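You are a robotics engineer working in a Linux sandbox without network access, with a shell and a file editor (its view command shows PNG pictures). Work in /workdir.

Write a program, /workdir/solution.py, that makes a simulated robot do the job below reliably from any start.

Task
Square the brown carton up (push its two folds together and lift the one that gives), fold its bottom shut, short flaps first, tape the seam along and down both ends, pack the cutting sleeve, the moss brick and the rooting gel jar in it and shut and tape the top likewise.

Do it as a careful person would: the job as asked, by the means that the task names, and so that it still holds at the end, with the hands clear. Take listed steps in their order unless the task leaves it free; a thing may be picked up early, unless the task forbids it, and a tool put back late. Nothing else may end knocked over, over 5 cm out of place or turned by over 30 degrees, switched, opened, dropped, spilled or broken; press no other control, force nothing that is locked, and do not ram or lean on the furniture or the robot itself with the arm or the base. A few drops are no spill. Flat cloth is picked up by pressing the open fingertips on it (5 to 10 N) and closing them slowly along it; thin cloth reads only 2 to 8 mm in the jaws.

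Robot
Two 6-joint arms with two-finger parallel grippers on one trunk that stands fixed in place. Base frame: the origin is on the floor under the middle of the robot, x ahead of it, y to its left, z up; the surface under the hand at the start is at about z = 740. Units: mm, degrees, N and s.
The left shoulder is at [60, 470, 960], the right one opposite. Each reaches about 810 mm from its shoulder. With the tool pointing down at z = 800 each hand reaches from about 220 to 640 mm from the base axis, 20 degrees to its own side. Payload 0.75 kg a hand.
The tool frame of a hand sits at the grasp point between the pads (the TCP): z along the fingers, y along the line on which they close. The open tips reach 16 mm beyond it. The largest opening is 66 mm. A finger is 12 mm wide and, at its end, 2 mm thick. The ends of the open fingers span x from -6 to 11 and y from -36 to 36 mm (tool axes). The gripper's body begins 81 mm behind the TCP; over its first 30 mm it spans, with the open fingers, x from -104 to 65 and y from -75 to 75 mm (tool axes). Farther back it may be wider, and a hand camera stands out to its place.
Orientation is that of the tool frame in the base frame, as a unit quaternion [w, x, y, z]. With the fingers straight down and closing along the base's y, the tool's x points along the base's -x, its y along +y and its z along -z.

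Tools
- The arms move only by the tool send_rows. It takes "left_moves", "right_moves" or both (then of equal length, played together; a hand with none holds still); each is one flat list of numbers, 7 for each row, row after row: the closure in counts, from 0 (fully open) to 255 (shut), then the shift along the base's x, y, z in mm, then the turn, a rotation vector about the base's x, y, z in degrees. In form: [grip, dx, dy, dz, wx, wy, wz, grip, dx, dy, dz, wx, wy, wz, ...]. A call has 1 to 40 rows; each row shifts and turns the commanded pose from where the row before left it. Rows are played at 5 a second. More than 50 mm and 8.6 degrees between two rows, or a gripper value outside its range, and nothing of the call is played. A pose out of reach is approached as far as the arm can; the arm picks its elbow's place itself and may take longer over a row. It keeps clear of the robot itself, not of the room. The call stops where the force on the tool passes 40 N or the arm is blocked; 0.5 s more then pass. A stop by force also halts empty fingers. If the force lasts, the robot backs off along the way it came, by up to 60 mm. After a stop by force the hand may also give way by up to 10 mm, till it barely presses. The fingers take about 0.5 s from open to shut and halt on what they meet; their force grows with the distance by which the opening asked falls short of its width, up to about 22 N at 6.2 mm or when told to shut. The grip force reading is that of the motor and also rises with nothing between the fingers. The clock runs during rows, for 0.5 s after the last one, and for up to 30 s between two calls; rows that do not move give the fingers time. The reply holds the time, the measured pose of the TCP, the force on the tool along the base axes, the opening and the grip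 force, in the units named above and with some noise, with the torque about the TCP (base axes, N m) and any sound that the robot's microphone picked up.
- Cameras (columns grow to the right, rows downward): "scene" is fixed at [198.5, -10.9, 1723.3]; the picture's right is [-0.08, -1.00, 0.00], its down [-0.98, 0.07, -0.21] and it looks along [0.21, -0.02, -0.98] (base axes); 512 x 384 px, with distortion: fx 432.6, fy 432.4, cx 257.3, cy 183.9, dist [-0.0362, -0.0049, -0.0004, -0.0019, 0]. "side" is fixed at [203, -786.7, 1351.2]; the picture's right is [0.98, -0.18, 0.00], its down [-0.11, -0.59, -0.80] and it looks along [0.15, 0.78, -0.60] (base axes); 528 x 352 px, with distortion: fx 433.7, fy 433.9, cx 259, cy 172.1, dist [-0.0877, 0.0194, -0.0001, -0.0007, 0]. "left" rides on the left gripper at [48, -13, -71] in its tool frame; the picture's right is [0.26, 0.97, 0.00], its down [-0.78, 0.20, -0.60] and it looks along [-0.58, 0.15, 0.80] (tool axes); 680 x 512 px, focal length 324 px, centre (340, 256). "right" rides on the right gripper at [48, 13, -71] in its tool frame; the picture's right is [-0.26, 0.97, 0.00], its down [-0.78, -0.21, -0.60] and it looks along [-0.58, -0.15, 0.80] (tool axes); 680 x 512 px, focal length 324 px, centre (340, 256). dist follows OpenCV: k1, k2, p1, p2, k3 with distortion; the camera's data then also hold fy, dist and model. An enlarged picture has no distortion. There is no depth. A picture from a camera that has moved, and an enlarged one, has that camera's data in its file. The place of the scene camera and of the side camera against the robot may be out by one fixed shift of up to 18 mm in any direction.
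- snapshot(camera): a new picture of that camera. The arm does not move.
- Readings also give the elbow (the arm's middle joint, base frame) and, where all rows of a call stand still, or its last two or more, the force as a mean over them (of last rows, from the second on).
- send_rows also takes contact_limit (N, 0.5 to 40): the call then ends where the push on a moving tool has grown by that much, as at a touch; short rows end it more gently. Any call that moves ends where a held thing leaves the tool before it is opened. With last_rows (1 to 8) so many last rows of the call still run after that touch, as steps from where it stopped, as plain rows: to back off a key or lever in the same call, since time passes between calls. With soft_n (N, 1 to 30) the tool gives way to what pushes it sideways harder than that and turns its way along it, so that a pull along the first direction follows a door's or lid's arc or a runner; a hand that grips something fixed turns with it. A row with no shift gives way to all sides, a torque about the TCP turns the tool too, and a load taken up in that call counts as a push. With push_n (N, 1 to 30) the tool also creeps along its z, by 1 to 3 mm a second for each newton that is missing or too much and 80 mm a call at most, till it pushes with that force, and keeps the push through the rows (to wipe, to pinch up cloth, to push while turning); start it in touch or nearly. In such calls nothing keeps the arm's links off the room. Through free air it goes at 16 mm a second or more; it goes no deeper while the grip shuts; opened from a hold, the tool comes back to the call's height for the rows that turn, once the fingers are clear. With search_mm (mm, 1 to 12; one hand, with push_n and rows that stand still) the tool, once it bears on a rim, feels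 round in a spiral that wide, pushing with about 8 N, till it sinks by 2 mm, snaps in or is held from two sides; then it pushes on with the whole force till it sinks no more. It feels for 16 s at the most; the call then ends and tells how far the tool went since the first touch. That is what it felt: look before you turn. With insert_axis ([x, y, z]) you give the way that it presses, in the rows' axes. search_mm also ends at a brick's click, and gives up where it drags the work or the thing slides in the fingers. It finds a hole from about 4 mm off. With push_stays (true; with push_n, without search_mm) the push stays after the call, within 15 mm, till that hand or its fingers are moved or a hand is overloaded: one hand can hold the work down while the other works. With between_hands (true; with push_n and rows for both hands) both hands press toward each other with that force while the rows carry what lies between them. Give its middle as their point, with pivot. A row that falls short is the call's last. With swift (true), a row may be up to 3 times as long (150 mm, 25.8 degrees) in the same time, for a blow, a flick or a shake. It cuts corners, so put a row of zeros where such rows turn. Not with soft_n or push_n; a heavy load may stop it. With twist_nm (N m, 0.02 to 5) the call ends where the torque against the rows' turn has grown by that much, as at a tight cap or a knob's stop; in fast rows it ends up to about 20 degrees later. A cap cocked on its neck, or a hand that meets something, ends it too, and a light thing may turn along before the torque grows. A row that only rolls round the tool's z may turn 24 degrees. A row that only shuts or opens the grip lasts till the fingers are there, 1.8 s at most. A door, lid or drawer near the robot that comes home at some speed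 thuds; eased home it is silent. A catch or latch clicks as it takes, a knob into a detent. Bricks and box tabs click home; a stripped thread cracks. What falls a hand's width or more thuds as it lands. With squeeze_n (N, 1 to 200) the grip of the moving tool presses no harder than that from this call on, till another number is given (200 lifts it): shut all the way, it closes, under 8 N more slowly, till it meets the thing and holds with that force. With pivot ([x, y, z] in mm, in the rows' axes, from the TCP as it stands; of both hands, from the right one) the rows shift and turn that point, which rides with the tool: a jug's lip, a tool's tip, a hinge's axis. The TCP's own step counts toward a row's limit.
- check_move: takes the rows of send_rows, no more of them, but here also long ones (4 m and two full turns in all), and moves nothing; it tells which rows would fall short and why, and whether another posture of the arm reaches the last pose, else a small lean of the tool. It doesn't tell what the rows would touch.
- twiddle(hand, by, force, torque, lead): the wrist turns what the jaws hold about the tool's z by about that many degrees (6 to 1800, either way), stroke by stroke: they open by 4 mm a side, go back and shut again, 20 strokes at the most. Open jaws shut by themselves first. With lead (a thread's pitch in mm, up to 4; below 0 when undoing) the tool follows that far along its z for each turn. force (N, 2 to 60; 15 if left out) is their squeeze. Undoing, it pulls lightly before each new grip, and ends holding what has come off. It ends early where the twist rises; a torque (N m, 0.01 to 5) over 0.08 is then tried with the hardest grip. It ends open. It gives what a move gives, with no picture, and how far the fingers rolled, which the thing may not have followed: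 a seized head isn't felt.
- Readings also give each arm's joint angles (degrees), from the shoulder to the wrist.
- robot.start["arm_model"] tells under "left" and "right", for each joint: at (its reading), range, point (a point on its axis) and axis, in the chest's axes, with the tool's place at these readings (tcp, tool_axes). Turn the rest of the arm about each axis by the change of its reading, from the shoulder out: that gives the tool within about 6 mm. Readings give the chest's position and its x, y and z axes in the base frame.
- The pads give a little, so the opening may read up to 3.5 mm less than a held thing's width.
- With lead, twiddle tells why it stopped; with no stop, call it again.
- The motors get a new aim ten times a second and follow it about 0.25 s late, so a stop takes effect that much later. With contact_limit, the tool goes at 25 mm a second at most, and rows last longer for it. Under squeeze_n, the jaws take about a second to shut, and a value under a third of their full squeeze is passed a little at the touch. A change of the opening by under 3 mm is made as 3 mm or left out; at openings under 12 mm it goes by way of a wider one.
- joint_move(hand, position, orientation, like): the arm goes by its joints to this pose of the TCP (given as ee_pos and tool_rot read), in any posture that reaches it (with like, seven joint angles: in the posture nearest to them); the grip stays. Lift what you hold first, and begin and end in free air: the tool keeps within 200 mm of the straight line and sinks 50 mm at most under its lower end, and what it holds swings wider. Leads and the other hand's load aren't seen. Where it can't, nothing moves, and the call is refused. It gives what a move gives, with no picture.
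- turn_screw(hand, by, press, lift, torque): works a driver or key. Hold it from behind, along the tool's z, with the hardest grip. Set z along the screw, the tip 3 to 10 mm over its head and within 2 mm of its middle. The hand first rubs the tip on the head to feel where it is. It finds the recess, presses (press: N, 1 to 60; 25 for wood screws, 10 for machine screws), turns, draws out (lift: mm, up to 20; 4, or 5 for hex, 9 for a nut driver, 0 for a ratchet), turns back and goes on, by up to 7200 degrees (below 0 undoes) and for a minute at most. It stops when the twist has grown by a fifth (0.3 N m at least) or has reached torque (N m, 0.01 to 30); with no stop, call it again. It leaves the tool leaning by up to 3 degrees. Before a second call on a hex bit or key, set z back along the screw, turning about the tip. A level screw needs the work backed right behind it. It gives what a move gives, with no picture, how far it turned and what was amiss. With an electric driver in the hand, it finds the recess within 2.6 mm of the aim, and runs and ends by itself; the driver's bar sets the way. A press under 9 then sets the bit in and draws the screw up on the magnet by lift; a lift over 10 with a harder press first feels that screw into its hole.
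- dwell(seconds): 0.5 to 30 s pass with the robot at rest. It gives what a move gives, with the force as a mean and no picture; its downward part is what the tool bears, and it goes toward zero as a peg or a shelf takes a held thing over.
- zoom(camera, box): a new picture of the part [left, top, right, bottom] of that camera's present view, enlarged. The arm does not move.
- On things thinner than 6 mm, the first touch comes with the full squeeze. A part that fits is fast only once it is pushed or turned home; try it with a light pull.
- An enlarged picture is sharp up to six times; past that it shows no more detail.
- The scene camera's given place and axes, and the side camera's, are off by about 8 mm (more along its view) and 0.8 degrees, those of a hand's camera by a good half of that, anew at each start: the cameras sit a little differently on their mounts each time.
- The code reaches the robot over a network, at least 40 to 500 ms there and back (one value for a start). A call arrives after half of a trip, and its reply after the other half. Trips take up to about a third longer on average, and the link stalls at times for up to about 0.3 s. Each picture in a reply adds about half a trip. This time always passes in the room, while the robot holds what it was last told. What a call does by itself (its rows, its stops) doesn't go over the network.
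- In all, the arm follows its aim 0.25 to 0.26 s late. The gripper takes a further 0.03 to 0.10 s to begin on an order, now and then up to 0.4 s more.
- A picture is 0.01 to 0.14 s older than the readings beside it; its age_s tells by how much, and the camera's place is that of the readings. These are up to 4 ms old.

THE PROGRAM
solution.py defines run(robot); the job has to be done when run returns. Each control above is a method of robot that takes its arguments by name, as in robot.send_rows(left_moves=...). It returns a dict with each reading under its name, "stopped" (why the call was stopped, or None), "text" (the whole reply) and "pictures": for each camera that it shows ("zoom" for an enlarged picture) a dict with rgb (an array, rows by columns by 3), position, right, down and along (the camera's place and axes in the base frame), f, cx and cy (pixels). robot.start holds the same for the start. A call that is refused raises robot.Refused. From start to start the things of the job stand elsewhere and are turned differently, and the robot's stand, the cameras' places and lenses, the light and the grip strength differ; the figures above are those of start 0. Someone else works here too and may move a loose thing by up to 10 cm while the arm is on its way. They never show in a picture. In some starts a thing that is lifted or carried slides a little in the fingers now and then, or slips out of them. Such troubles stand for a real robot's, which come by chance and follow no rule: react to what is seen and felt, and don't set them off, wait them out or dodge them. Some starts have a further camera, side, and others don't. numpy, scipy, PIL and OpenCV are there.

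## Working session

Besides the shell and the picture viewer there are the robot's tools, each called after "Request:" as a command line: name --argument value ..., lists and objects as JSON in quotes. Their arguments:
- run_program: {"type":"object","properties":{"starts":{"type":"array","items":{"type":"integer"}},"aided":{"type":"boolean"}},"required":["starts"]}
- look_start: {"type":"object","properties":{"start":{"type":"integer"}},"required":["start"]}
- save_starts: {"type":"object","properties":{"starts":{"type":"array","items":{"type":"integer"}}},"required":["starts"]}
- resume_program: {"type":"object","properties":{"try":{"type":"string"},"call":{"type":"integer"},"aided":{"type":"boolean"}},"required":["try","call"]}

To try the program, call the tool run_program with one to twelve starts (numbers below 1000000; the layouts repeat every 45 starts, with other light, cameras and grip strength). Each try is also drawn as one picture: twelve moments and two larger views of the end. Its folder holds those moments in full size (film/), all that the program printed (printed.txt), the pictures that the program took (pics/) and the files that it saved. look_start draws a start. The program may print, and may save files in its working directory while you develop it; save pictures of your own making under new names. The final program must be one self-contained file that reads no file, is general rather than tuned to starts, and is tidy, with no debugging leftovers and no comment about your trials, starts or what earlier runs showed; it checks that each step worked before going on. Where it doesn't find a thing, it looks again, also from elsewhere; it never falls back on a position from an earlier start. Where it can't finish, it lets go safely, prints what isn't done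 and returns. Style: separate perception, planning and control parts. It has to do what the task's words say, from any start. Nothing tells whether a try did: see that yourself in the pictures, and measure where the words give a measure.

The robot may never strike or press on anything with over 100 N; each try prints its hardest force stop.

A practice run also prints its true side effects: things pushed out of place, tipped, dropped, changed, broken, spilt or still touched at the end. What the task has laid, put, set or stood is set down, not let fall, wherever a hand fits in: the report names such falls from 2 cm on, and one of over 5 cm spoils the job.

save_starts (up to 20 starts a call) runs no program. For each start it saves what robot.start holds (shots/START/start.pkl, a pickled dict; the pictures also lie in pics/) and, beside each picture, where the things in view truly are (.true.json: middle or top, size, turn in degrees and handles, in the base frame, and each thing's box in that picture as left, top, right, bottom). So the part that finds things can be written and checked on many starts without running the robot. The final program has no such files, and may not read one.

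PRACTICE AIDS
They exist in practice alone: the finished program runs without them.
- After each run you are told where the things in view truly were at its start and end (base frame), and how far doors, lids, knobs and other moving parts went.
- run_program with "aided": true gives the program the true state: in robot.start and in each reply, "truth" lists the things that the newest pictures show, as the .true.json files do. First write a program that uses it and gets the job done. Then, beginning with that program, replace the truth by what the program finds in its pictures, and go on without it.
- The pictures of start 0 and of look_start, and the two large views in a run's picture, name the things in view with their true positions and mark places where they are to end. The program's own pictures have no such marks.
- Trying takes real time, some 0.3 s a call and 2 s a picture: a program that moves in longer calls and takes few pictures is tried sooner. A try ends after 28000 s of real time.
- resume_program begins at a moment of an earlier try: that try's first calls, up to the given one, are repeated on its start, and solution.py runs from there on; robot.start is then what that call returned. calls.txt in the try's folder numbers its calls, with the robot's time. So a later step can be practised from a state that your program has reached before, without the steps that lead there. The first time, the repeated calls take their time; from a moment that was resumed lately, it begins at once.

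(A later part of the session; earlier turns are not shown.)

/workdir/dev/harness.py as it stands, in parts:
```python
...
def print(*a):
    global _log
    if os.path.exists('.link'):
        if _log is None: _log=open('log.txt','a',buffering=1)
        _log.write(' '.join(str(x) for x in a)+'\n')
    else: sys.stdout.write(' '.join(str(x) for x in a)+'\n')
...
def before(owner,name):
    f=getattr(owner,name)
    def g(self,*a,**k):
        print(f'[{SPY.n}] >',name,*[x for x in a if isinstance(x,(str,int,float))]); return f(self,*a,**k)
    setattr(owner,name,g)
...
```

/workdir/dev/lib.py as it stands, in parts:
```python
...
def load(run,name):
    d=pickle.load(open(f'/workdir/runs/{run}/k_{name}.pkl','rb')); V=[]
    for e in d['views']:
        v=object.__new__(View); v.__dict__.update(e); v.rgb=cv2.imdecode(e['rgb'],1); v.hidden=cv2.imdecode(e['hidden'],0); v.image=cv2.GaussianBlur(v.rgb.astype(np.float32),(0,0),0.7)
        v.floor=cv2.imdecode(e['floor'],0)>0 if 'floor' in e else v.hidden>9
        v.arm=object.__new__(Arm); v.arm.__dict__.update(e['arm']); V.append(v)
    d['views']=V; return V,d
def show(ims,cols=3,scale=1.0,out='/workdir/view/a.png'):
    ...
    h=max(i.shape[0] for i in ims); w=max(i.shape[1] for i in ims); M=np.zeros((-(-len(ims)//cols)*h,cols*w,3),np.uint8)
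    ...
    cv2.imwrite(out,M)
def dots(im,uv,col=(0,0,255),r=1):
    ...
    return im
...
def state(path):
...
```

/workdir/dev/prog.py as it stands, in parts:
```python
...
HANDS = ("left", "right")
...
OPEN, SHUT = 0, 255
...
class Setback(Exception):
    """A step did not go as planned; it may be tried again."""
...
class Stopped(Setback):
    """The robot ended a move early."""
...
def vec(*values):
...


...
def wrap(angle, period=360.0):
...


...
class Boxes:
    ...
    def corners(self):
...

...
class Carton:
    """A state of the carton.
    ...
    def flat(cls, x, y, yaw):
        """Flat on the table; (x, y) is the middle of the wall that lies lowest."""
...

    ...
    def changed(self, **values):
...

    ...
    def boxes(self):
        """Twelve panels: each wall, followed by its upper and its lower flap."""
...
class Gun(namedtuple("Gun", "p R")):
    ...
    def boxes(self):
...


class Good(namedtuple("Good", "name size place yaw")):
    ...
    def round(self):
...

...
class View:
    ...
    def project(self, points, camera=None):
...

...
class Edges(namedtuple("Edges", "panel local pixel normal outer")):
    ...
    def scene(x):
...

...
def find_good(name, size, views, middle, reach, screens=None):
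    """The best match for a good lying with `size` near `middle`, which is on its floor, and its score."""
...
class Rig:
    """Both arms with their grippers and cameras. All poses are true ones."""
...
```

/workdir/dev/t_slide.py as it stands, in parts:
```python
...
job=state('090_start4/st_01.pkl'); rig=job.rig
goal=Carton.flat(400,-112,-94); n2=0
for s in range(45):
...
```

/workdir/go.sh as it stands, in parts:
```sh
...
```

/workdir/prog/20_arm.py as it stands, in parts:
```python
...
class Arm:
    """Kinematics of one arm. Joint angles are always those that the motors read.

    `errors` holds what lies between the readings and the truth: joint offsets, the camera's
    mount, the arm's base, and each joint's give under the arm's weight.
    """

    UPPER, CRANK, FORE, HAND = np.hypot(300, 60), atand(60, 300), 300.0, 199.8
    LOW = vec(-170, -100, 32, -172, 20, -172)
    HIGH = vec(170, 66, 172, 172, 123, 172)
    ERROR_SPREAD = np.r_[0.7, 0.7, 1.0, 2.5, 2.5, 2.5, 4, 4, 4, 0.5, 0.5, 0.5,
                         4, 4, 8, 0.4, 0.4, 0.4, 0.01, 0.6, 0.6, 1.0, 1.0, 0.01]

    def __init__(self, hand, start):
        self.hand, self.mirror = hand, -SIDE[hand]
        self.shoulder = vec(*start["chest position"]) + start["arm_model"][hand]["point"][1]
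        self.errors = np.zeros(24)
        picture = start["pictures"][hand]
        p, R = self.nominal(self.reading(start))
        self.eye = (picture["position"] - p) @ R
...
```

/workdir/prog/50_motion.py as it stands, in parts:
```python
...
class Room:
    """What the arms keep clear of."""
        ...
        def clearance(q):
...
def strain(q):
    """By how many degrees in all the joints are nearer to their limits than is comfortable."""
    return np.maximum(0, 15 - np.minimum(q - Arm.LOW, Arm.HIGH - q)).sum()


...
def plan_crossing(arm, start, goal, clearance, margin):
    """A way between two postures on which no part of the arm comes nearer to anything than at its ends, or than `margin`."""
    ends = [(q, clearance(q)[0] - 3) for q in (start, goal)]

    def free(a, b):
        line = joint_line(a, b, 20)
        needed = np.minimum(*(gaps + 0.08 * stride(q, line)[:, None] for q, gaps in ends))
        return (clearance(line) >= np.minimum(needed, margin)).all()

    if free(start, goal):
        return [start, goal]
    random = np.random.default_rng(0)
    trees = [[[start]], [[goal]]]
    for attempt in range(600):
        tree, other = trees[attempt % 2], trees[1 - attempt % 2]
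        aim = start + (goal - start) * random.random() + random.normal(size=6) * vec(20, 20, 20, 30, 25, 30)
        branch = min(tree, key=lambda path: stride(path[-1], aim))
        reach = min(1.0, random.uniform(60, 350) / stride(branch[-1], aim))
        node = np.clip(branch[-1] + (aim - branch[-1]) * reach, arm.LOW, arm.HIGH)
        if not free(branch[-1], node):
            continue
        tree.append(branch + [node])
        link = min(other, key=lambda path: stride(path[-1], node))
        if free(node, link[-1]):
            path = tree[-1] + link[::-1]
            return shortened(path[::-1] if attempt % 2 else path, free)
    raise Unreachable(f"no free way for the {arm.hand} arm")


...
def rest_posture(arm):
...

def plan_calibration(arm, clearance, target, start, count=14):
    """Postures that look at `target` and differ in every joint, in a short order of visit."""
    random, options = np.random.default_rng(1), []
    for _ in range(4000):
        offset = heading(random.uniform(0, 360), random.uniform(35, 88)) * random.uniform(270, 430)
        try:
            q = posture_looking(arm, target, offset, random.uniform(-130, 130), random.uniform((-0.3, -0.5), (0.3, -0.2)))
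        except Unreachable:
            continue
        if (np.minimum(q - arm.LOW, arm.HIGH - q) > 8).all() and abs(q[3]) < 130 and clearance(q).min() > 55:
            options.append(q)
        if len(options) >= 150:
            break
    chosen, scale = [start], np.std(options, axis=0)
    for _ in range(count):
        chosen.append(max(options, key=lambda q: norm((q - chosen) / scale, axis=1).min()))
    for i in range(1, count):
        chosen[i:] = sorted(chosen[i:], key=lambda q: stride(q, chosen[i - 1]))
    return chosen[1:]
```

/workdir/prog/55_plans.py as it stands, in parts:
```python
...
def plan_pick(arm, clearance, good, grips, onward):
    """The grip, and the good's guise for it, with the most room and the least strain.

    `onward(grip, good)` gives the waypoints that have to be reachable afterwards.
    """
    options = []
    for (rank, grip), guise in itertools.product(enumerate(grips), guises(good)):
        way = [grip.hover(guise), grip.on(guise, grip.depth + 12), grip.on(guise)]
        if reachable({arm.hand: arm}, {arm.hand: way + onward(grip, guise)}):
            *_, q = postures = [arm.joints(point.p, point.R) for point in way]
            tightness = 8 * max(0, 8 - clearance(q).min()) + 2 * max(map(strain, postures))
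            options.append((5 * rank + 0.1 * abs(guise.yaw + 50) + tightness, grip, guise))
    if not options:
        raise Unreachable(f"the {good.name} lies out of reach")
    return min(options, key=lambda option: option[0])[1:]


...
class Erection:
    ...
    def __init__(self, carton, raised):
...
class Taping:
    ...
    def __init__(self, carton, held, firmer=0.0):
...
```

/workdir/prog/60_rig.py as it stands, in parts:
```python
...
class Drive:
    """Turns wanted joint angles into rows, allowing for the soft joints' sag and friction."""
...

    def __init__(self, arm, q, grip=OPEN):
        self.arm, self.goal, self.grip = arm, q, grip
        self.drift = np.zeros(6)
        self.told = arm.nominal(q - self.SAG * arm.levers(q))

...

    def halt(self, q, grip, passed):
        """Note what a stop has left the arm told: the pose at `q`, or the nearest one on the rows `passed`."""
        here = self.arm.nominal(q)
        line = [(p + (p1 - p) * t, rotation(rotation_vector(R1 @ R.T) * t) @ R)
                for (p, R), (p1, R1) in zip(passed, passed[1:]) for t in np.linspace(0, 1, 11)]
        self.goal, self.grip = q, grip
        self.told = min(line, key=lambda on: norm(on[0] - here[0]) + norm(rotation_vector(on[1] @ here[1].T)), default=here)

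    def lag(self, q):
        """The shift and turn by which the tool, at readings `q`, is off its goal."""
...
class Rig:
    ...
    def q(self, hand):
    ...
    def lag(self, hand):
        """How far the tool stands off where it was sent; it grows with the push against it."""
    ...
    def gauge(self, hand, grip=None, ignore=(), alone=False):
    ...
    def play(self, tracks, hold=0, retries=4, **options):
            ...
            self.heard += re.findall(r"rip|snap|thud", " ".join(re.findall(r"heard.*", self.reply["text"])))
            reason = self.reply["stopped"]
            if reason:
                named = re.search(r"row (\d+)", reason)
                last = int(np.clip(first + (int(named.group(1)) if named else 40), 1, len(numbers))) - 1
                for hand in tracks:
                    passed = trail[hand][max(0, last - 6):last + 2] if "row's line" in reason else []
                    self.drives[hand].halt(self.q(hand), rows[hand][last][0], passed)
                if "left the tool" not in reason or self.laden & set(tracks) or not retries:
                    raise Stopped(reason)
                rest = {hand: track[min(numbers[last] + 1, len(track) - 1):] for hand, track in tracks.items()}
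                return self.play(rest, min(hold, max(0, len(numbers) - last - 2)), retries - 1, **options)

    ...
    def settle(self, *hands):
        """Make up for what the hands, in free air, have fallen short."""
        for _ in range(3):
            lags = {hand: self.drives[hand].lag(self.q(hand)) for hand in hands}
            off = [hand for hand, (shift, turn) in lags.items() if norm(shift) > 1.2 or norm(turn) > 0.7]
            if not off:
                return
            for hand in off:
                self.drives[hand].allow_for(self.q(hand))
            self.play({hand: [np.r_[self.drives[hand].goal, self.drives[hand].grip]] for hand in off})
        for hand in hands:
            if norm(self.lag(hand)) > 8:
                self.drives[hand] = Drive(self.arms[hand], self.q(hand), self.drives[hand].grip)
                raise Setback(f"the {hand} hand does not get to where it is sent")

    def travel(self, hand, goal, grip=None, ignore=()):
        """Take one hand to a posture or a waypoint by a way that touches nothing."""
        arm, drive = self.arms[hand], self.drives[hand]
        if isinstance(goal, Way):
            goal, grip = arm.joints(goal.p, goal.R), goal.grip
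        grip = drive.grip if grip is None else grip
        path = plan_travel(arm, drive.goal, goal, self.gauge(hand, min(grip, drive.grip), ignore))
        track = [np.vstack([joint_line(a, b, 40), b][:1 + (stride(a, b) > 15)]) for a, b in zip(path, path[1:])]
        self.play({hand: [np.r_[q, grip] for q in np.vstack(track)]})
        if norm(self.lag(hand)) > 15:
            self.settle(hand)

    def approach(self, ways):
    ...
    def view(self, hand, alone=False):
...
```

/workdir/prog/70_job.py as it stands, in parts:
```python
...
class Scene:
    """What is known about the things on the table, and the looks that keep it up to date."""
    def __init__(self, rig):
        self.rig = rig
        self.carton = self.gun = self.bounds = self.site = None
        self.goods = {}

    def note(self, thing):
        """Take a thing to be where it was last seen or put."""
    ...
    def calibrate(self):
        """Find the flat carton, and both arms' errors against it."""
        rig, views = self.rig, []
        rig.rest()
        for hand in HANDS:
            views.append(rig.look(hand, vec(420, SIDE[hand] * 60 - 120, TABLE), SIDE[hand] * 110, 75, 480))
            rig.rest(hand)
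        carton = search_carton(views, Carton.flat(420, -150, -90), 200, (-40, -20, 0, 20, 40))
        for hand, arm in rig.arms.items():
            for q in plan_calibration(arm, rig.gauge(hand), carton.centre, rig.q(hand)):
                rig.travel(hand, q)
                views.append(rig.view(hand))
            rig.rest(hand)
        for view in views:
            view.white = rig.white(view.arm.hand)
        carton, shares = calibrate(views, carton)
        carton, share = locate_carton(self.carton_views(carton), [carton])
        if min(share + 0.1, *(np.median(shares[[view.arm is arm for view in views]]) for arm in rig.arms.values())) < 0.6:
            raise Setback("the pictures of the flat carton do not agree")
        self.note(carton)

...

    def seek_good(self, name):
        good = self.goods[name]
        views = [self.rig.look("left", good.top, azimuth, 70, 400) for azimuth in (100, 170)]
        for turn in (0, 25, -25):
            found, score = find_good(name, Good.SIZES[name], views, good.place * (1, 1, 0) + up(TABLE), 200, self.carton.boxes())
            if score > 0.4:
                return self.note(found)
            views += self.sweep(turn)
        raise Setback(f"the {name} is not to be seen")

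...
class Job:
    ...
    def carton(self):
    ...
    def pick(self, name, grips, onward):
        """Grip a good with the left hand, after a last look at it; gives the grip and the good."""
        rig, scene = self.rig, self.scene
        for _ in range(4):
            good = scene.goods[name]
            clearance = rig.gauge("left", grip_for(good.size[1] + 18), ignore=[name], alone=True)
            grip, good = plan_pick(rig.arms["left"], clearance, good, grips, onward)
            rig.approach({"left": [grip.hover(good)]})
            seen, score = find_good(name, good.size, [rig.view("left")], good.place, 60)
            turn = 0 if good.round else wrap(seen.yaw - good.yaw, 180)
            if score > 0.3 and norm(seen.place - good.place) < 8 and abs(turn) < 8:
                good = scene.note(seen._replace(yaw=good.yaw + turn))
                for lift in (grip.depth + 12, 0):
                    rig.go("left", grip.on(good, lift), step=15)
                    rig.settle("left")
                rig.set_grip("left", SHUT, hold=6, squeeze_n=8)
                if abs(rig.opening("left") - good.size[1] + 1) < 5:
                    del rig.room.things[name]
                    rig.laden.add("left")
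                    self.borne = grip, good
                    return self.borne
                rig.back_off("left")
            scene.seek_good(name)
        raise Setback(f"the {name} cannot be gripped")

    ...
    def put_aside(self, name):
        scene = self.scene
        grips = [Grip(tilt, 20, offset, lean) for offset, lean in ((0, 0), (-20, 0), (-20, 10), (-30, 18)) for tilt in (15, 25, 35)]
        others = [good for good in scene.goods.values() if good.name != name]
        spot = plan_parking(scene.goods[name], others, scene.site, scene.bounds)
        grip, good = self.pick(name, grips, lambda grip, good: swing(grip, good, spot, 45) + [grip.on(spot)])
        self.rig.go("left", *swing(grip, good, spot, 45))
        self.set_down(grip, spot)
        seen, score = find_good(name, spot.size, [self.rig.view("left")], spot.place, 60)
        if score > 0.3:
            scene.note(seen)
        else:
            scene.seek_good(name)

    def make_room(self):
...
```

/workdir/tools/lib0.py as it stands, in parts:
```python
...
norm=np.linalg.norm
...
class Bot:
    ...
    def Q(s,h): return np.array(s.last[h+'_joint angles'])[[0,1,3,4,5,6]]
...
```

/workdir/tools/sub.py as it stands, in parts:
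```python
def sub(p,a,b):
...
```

```bash
cd /workdir && cat runs/098_start39/log.txt | cut -c1-220 | head -60; echo; cat runs/098_start41/log.txt | cut -c1-220 | head -40
```

```text
## find the things call 0 t 0 robot t 0.0
[72] EST 1 [ 487.9 -122.8  744.   -75.4    2. ] [-0.7  0.  -0.3 -0.3] 0.97 
[85] sleeve [597. 144. 740.] 90.0 0.68
[85] brick [511.   75.5 740. ] 87.0 0.78
[85] jar [423.   99.5 740. ] 0.0 0.78
[90] gun [ 405.6 -599.4  769. ] 12.0 0.87
gauge [-0.1  6.2  0. ] 0.6
## make room for the carton call 90 t 159 robot t 202.1
[90] > put_aside cutting sleeve
[93] sleeve [598. 146. 740.] 90.5 0.64 err [0.8 1.7] -0.1 z 759.0 tilt 0
[106] sleeve [562.  249.5 740. ] -1.0 0.61 err [-2.2 -0.5] 0.4 z 759.0 tilt 0
[106] > put_aside moss brick
[111] brick [511.   78.5 740. ] 87.0 0.78 err [1.1 2. ] -0.6 z 756.0 tilt 0
[124] brick [421.5 248.  740. ] 0.0 0.84 err [-0.7 -1.6] -0.6 z 756.0 tilt 0
[124] > put_aside rooting gel jar
[126] jar [422.5 100.  740. ] 0.0 0.8 err [-0.2 -0.6] 86.4 z 760.0 tilt 0
[131] STOPPED stopped in row 6 (left hand): the held thing left the tool; the commanded pose is now the measured one
Trying to put the rooting gel jar aside: stopped in row 6 (left hand): the held thing left the tool; the commanded pose is now the measured one.
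[131] > recover
Getting clear: the left hand does not get to where it is sent.
[140] OFF left q [47. 31. 66. 28. 58. 41.] goal [48. 34. 52. 20. 65. 50.]
[147] EST 1 [ 488.3 -123.2  744.5  -75.5    2.2] [-1.4  0.   0.3 -0. ] 0.99
[147] > put_aside rooting gel jar
[152] jar [390.5 130.5 740. ] 0.0 0.44 err [ 1.1 -1.8] 76.4 z 760.0 tilt 0
[156] jar [390.5 132.  740. ] 0.0 0.81 err [ 1.1 -0.3] 76.4 z 760.0 tilt 0
[160] jar [390.5 132.5 740. ] 0.0 0.81 err [1.1 0.2] 76.4 z 760.0 tilt 0
[175] jar [333.5 246.  740. ] 0.0 0.81 err [-0.7 -0.7] -13.6 z 760.0 tilt 0
## square the carton up call 175 t 263 robot t 330.0
[175] > open_up 0.6
[175] > slide_flat
## FAILED
empt
    act()
  File "solution.py", line 2072, in <lambda>
    self.attempt("slide the flat carton within reach", lambda: self.slide_flat(goal),
  File "solution.py", line 2371, in g
    print(f'[{SPY.n}] >',name,*[x for x in a if isinstance(x,(str,int,float))]); return f(self,*a,**k)
  File "solution.py", line 2067, in slide_flat
    self.perform(*plan_slide(self.rig.arms, self.carton, goal), step=12)
  File "solution.py", line 1360, in plan_slide
    both = ways(goal, {"left": -80, "right": 100})
  File "solution.py", line 1352, in ways
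    stages += [end.changed(y=end.place[1] + 35), end] * (abs(end.yaw - carton.yaw) > 4)
TypeError: can't multiply sequence by non-int of type 'numpy.bool'
[177] error | TRUE carton[488, -129, 742] y-76 t0 sleeve[568, 243, 759] y-2 t0 brick[426, 244, 756] y0 t0 gun[471, -573, 769] y11 t0 jar[338, 242, 760] y13 t0

## find the things call 0 t 0 robot t 0.0
[56] OFF right q [ 54. -33. 151. -41.  35.  93.] goal [ 50. -35. 152. -34.  34.  85.]
[72] EST 1 [ 448.8 -227.5  744.   -92.9    2.1] [-0.8  0.  -0.1 -0.3] 0.97 
[85] sleeve [596.  26. 740.] 100.5 0.66
[85] brick [490.  57. 740.] 89.0 0.79
[85] jar [412.5  46.  740. ] 0.0 0.77
[90] gun [ 440.1 -646.1  769. ] 22.5 0.85
gauge [-7.2  0.5  0. ] 0.1
## make room for the carton call 90 t 169 robot t 217.3
[90] > put_aside cutting sleeve
[92] sleeve [594.   24.5 740. ] 100.5 0.62 err [ 0.6 -3.2] 0.4 z 759.0 tilt 0
[107] sleeve [598.  254.5 740. ] 1.0 0.37 err [40.  -1.2] 0.9 z 759.0 tilt 0
[107] > put_aside moss brick
[112] brick [488.   55.5 740. ] 90.0 0.91 err [ 1.7 -2. ] 0.9 z 756.0 tilt 0
[127] brick [451.  248.5 740. ] -1.0 0.51 err [-1. -2.] -1.1 z 775.0 tilt 30
[127] > put_aside rooting gel jar
[131] jar [412.5  45.5 740. ] 0.0 0.83 err [ 2.2 -1.9] 65.9 z 760.0 tilt 0
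[147] jar [360. 248. 740.] 0.0 0.77 err [ 3.  -1.3] 5.9 z 760.0 tilt 0
## square the carton up call 147 t 243 robot t 303.7
[147] > open_up 0.6
[147] > slide_flat
## FAILED
empt
    act()
  File "solution.py", line 2072, in <lambda>
    self.attempt("slide the flat carton within reach", lambda: self.slide_flat(goal),
  File "solution.py", line 2371, in g
    print(f'[{SPY.n}] >',name,*[x for x in a if isinstance(x,(str,int,float))]); return f(self,*a,**k)
  File "solution.py", line 2067, in slide_flat
    self.perform(*plan_slide(self.rig.arms, self.carton, goal), step=12)
  File "solution.py", line 1360, in plan_slide
    both = ways(goal, {"left": -80, "right": 100})
  File "solution.py", line 1352, in ways
    stages += [end.changed(y=end.place[1] + 35), end] * (abs(end.yaw - carton.yaw) > 4)
TypeError: can't multiply sequence by non-int of type 'numpy.bool'
[149] error | TRUE carton[456, -228, 742] y-93 t0 sleeve[568, 254, 759] y0 t0 brick[460, 250, 775] y0 t30 gun[513, -601, 769] y22 t0 jar[365, 249, 760] y-6 t0
```

```bash
cd /workdir/dev && cat > t_x.py <<'E'
from lib import *
V,d=load('098_start41','f107_sleeve'); name,size,middle,reach=d['args']
g,s=find_good(name,size,V,middle,reach); print(g,s,middle)
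v=V[0]; im=v.rgb.copy()
for gg,col in((g,(255,0,0)),(g._replace(place=middle,yaw=0),(0,0,255))):
    dots(im,v.project(gg.boxes().corners()[0]),col,3)
im2=v.rgb.copy(); im2[v.hidden>0]//=3
show([im,im2],2)
E
python t_x.py
```

```text
Good(name='cutting sleeve', size=(140, 42, 38), place=array([598. , 254.5, 740. ]), yaw=np.float64(1.0)) 0.36733884 [560. 250. 740.]
```

View /workdir/view/a.png

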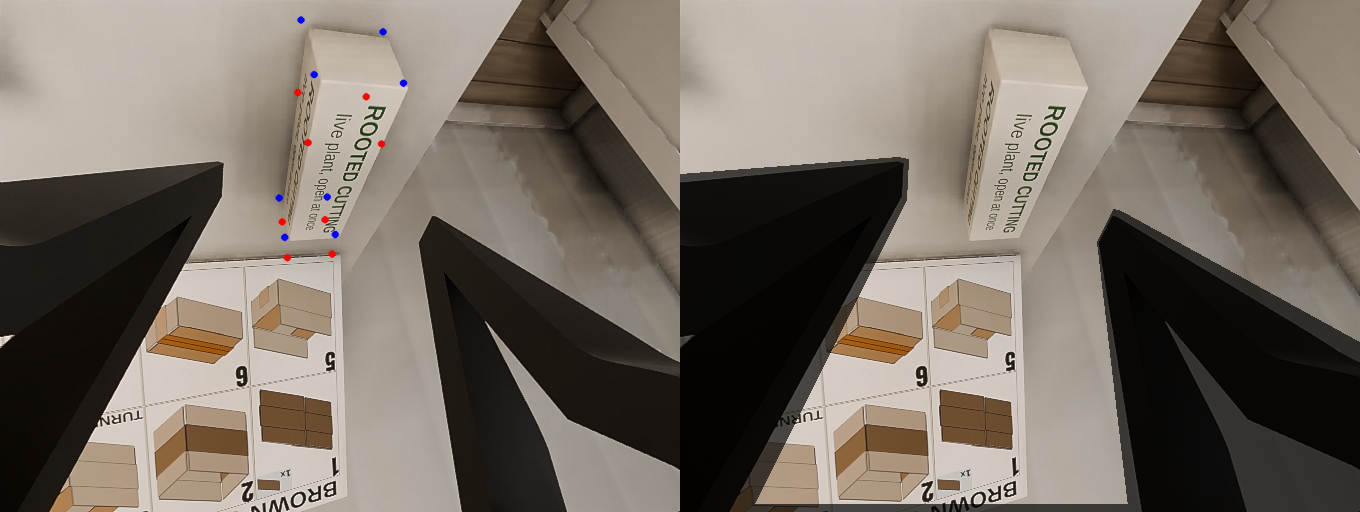

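```bash
cd /workdir && sed -n 126,145p runs/098_start39/calls.txt | cut -c1-260; ls runs/098_start39 | head -50; ls runs/098_start39/film; ls runs/098_start39/pics | tail -30 | tr '\n' ' '
```

```text
126 260.0 s snapshot
127 261.9 s send_rows
128 263.1 s send_rows
129 263.9 s send_rows
130 267.3 s send_rows
131 270.1 s send_rows
132 272.1 s send_rows
133 272.9 s send_rows
134 273.9 s send_rows
135 274.8 s send_rows
136 276.3 s send_rows
137 278.7 s send_rows
138 280.1 s send_rows
139 282.5 s send_rows
140 285.2 s send_rows
141 286.2 s send_rows
142 287.0 s send_rows
143 288.0 s send_rows
144 288.1 s snapshot
145 291.6 s send_rows
calls.txt
film
film.png
k_f106_sleeve.pkl
k_f111_brick.pkl
k_f124_brick.pkl
k_f126_jar.pkl
k_f152_jar.pkl
k_f156_jar.pkl
k_f160_jar.pkl
k_f175_jar.pkl
k_f85_brick.pkl
k_f85_jar.pkl
k_f85_sleeve.pkl
k_f93_sleeve.pkl
k_o147.pkl
k_o72.pkl
k_u90.pkl
log.txt
pics
printed.txt
solution.py
st_00.pkl
st_01.pkl
st_c147.pkl
00_0s.png
01_20s.png
02_44s.png
03_64s.png
04_88s.png
05_112s.png
06_147s.png
07_178s.png
08_210s.png
09_250s.png
10_308s.png
11_334s.png
115_right.json 115_right.png 118_left.json 118_left.png 133_left.json 133_left.png 139_left.json 139_left.png 153_left.json 153_left.png 155_left.json 155_left.png 175_left.json 175_left.png 177_right.json 177_right.png 178_scene.json 178_scene.png 183_left.json 183_left.png 185_left.json 185_left.png 187_left.json 187_left.png 192_left.json 192_left.png 208_left.json 208_left.png 210_scene.json 210_scene.png 
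```

```bash
cd /workdir && cat tools/sub.py && PYTHONPATH=tools python - <<'E'
from sub import *
sub('prog/55_plans.py','''        stages += [end.changed(y=end.place[1] + 35), end] * (abs(end.yaw - carton.yaw) > 4)
''','''        if abs(end.yaw - carton.yaw) > 4:
            stages += [end.changed(y=end.place[1] + 35), end]
''')
sub('prog/20_arm.py','''    HIGH = vec(170, 66, 172, 172, 123, 172)
''','''    HIGH = vec(170, 66, 172, 172, 123, 172)
    EASY_LOW, EASY_HIGH = vec(-100, -85, 45, -135, 32, -160), vec(100, 54, 142, 135, 112, 160)
''')
sub('prog/50_motion.py','''    """By how many degrees in all the joints are nearer to their limits than is comfortable."""
    return np.maximum(0, 15 - np.minimum(q - Arm.LOW, Arm.HIGH - q)).sum()''','''    """By how many degrees in all the joints are beyond the range in which the arm follows well."""
    return np.abs(q - np.clip(q, Arm.EASY_LOW, Arm.EASY_HIGH)).sum()''')
sub('prog/50_motion.py','''reach, arm.LOW, arm.HIGH)
        if not free(branch[-1], node):''','''reach, low, high)
        if not free(branch[-1], node):''')
sub('prog/50_motion.py','''    trees = [[[start]], [[goal]]]
''','''    trees = [[[start]], [[goal]]]
    low, high = np.min([start, goal, arm.EASY_LOW], axis=0), np.max([start, goal, arm.EASY_HIGH], axis=0)
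''')
sub('prog/50_motion.py','''        if (np.minimum(q - arm.LOW, arm.HIGH - q) > 8).all() and abs(q[3]) < 130 and clearance(q).min() > 55:''','''        if not strain(q) and clearance(q).min() > 55:''')
sub('prog/60_rig.py','''                if "left the tool" not in reason or self.laden & set(tracks) or not retries:
                    raise Stopped(reason)
''','''                lost = self.laden & set(tracks) if "left the tool" in reason else None
                if lost is None or lost or not retries:
                    self.laden -= lost or set()
                    raise Stopped(reason)
''')
sub('prog/60_rig.py','''                lost = self.laden & set(tracks) if "left the tool" in reason else None
                if lost is None or lost or not retries:
                    self.laden -= lost or set()
                    raise Stopped(reason)
''','''                if "left the tool" not in reason:
                    raise Stopped(reason)
                if self.laden & set(tracks) or not retries:
                    self.laden -= set(tracks)
                    raise Stopped(reason)
''')
sub('prog/60_rig.py','''                self.drives[hand] = Drive(self.arms[hand], self.q(hand), self.drives[hand].grip)
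                raise Setback(f"the {hand} hand does not get to where it is sent")
''','''                self.stay(hand)
                raise Setback(f"the {hand} hand does not get to where it is sent")

    def stay(self, hand):
        """Tell an arm to be where it is, whatever it has made of the rows before."""
        with contextlib.suppress(self.robot.Refused):
            self.reply = self.robot.joint_move(hand=hand, position=list(self.reply[hand + "_ee_pos"]),
                                               orientation=list(self.reply[hand + "_tool_rot"]),
                                               like=list(self.reply[hand + "_joint angles"]))
        self.drives[hand].halt(self.q(hand), self.drives[hand].grip)
''')
sub('prog/60_rig.py','def halt(self, q, grip, passed):','def halt(self, q, grip, passed=()):')
sub('prog/60_rig.py','''    def __init__(self, arm, q, grip=OPEN):
        self.arm, self.goal, self.grip = arm, q, grip
''','''    def __init__(self, arm, q):
        self.arm, self.goal, self.grip = arm, q, OPEN
''')
sub('prog/60_rig.py','''        if norm(self.lag(hand)) > 15:
            self.settle(hand)
''','''        shift, turn = drive.lag(self.q(hand))
        if norm(shift) > 15 or norm(turn) > 4:
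            self.settle(hand)
''')
sub('prog/70_job.py','''        seen, score = find_good(name, spot.size, [self.rig.view("left")], spot.place, 60)
        if score > 0.3:
            scene.note(seen)
        else:
            scene.seek_good(name)
''','''        if not scene.confirm(spot):
            scene.seek_good(name)
''')
sub('prog/70_job.py','''            seen, score = find_good(name, good.size, [rig.view("left")], good.place, 60)
            turn = 0 if good.round else wrap(seen.yaw - good.yaw, 180)
            if score > 0.3 and norm(seen.place - good.place) < 8 and abs(turn) < 8:
                good = scene.note(seen._replace(yaw=good.yaw + turn))
                for lift''','''            good = scene.confirm(good)
            if good:
                for lift''')
sub('prog/70_job.py','''    def seek_good(self, name):''','''    def confirm(self, good):
        """The good as the left hand sees it from where it is, if it lies about as expected."""
        seen, score = find_good(good.name, good.size, [self.rig.view("left")], good.place, 60)
        turn = 0 if good.round else wrap(seen.yaw - good.yaw, 180)
        if score > 0.3 and norm(seen.place - good.place) < 8 and abs(turn) < 8:
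            return self.note(seen._replace(yaw=good.yaw + turn))
        return None

    def seek_good(self, name):''')
E
dev/build.sh; cd dev; sed -i 's/goal=Carton.flat(400,-112,-94)/goal=Carton.flat(425,-112,-92)/' t_slide.py; python t_slide.py
cat > t_cal.py <<'E'
from lib import *
import json
job=state('090_start4/st_00.pkl'); rig=job.rig
rig.room=Room()
for s in range(0,45,3):
    T={t['name']:t for f in glob.glob(f'/workdir/shots/{s}/pics/*true.json') for t in (lambda j:j if isinstance(j,list) else j.get('things',j.get('truth',[])))(json.load(open(f)))}
    if 'brown carton' not in T: continue
    t=T['brown carton']; c=Carton.flat(*t['centre'][:2],t['yaw']); o=[]
    for h in HANDS: rig.drives[h].goal=rest_posture(rig.arms[h]); rig.reply[h+'_joint angles']=np.insert(rig.drives[h].goal,2,0)
    for h,arm in rig.arms.items():
        t0=time.time(); Q=np.array(plan_calibration(arm,rig.gauge(h),c.centre,rig.q(h))); o+=[Q.min(0).round().astype(int),Q.max(0).round().astype(int)]
    print(s,c.state[:2],*o)
E
python t_cal.py
```

```text
def sub(p,a,b):
    p='/workdir/'+p; s=open(p).read(); assert a in s,(p,a); open(p,'w').write(s.replace(a,b,1))
def cut(p,a,b,new):
    "replace from marker a up to (not including) marker b"
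    p='/workdir/'+p; s=open(p).read(); i=s.index(a); j=s.index(b,i+1) if b else len(s); open(p,'w').write(s[:i]+new+s[j:])
3 [ 428.  -191.   743.5 -106. ] True False then 2 157 0
4 [ 474.  -281.   743.5  -99. ] True False then 2 156 0
5 [ 430.  -195.   743.5  -90. ] True False then 2 154 0
7 [ 388.  -233.   743.5 -113. ] True False then 2 121 0
8 [ 412.  -128.   743.5 -116. ] True True  98 5
9 [ 458.   -78.   743.5 -114. ] True True  130 5
10 [ 307.  -167.   743.5  -98. ] True True  23 8
11 [ 407.  -182.   743.5 -102. ] True True  116 10
13 [ 398.  -235.   743.5  -98. ] True False then 2 129 0
18 [ 472.  -168.   743.5  -82. ] True False then 2 153 0
20 [ 381.  -202.   743.5 -111. ] True False then 2 114 0
21 [ 373.  -171.   743.5  -61. ] True True  64 6
26 [ 359.  -230.   743.5  -78. ] True True  72 8
36 [ 361.  -230.   743.5  -80. ] True True  77 9
39 [ 488.  -129.   743.5  -76. ] True True  123 8
40 [ 404.  -166.   743.5 -113. ] True True  94 10
41 [ 456.  -228.   743.5  -93. ] True False then 2 155 0
42 [ 456.  -189.   743.5 -100. ] True False then 2 156 0
35
0 [ 382. -121.] [  37    9   46 -124   34 -157] [ 98  52 123 105  86 159] [ -27  -36   59  -43   41 -155] [ 93  44 141  61 110 160]
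3 [ 428. -191.] [  42   23   48  -83   35 -157] [ 89  51 101  91  73 136] [ -38  -32   56  -47   32 -155] [ 86  48 140  60 111 157]
6 [ 418. -122.] [  42   13   48  -65   33 -145] [ 89  49 129 128  72 137] [ -35  -27   46  -45   39 -160] [ 85  51 137  60 112 151]
9 [458. -78.] [  34   12   49  -75   32 -145] [ 97  53 124 129  89 157] [ -26  -22   54  -54   36 -149] [ 78  35 140  66 101 141]
12 [ 427. -119.] [  33   13   49  -95   32 -152] [ 95  54 127 123  90 155] [ -32  -34   49  -45   42 -148] [ 82  40 141  61 109 153]
15 [ 376. -133.] [  38   10   47 -123   32 -159] [ 97  51 120 104  71 151] [ -28  -37   60  -43   41 -154] [ 88  41 141  60 110 160]
18 [ 472. -168.] [  35   23   47  -61   33 -141] [ 81  51 112 115  68 158] [ -35  -30   47  -68   39 -156] [ 78  50 138  73 105 145]
21 [ 373. -171.] [  40   17   45  -61   33 -156] [ 94  53 123 133  75 136] [ -35  -40   63  -46   38 -156] [ 86  40 139  62 110 156]
24 [427. -92.] [  31    8   49  -75   33 -145] [ 97  50 113  91  90 151] [ -30  -23   54  -46   39 -147] [ 85  42 138  63 109 141]
27 [425. -45.] [  31    4   45  -76   32 -138] [ 95  50 126 121  86 149] [ -19  -25   47  -52   34 -153] [ 73  45 132  70 107 150]
30 [478. -24.] [  32    6   47  -77   33 -152] [ 93  49 125 115  83 145] [   5  -29   63  -69   34 -155] [ 98  48 139  81 103 135]
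33 [428. -28.] [  34    8   46  -76   32 -156] [ 96  48 129 121  93 151] [  12  -24   51  -84   33 -152] [ 81  46 142  83 101 153]
36 [ 361. -230.] [  48   27   46  -76   32 -155] [ 93  49  99  95  67 158] [ -46  -46   56  -45   40 -154] [ 92  38 137  54 110 131]
39 [ 488. -129.] [  38   21   48  -98   32 -156] [ 82  51 115 109  76 159] [ -21  -27   55  -57   32 -159] [ 65  46 138  81 110 158]
42 [ 456. -189.] [  40   26   46  -81   33 -151] [ 82  53  94 104  72 158] [ -39  -33   51  -50   33 -150] [ 80  53 141  66 112 159]
```

```bash
cd /workdir && PYTHONPATH=tools python - <<'E'
from sub import *
sub('prog/50_motion.py','''def plan_calibration(arm, clearance, target, start, count=14):''','''def plan_calibration(arm, clearance, target, start, random, count=14):''')
sub('prog/50_motion.py','''    random, options = np.random.default_rng(1), []
''','''    options = []
''')
sub('prog/70_job.py','carton.centre, rig.q(hand)):','carton.centre, rig.q(hand), self.random):')
sub('prog/70_job.py','''        self.goods = {}
''','''        self.goods = {}
        self.random = np.random.default_rng(1)
''')
E
./go.sh
```

```text
(no output)
```

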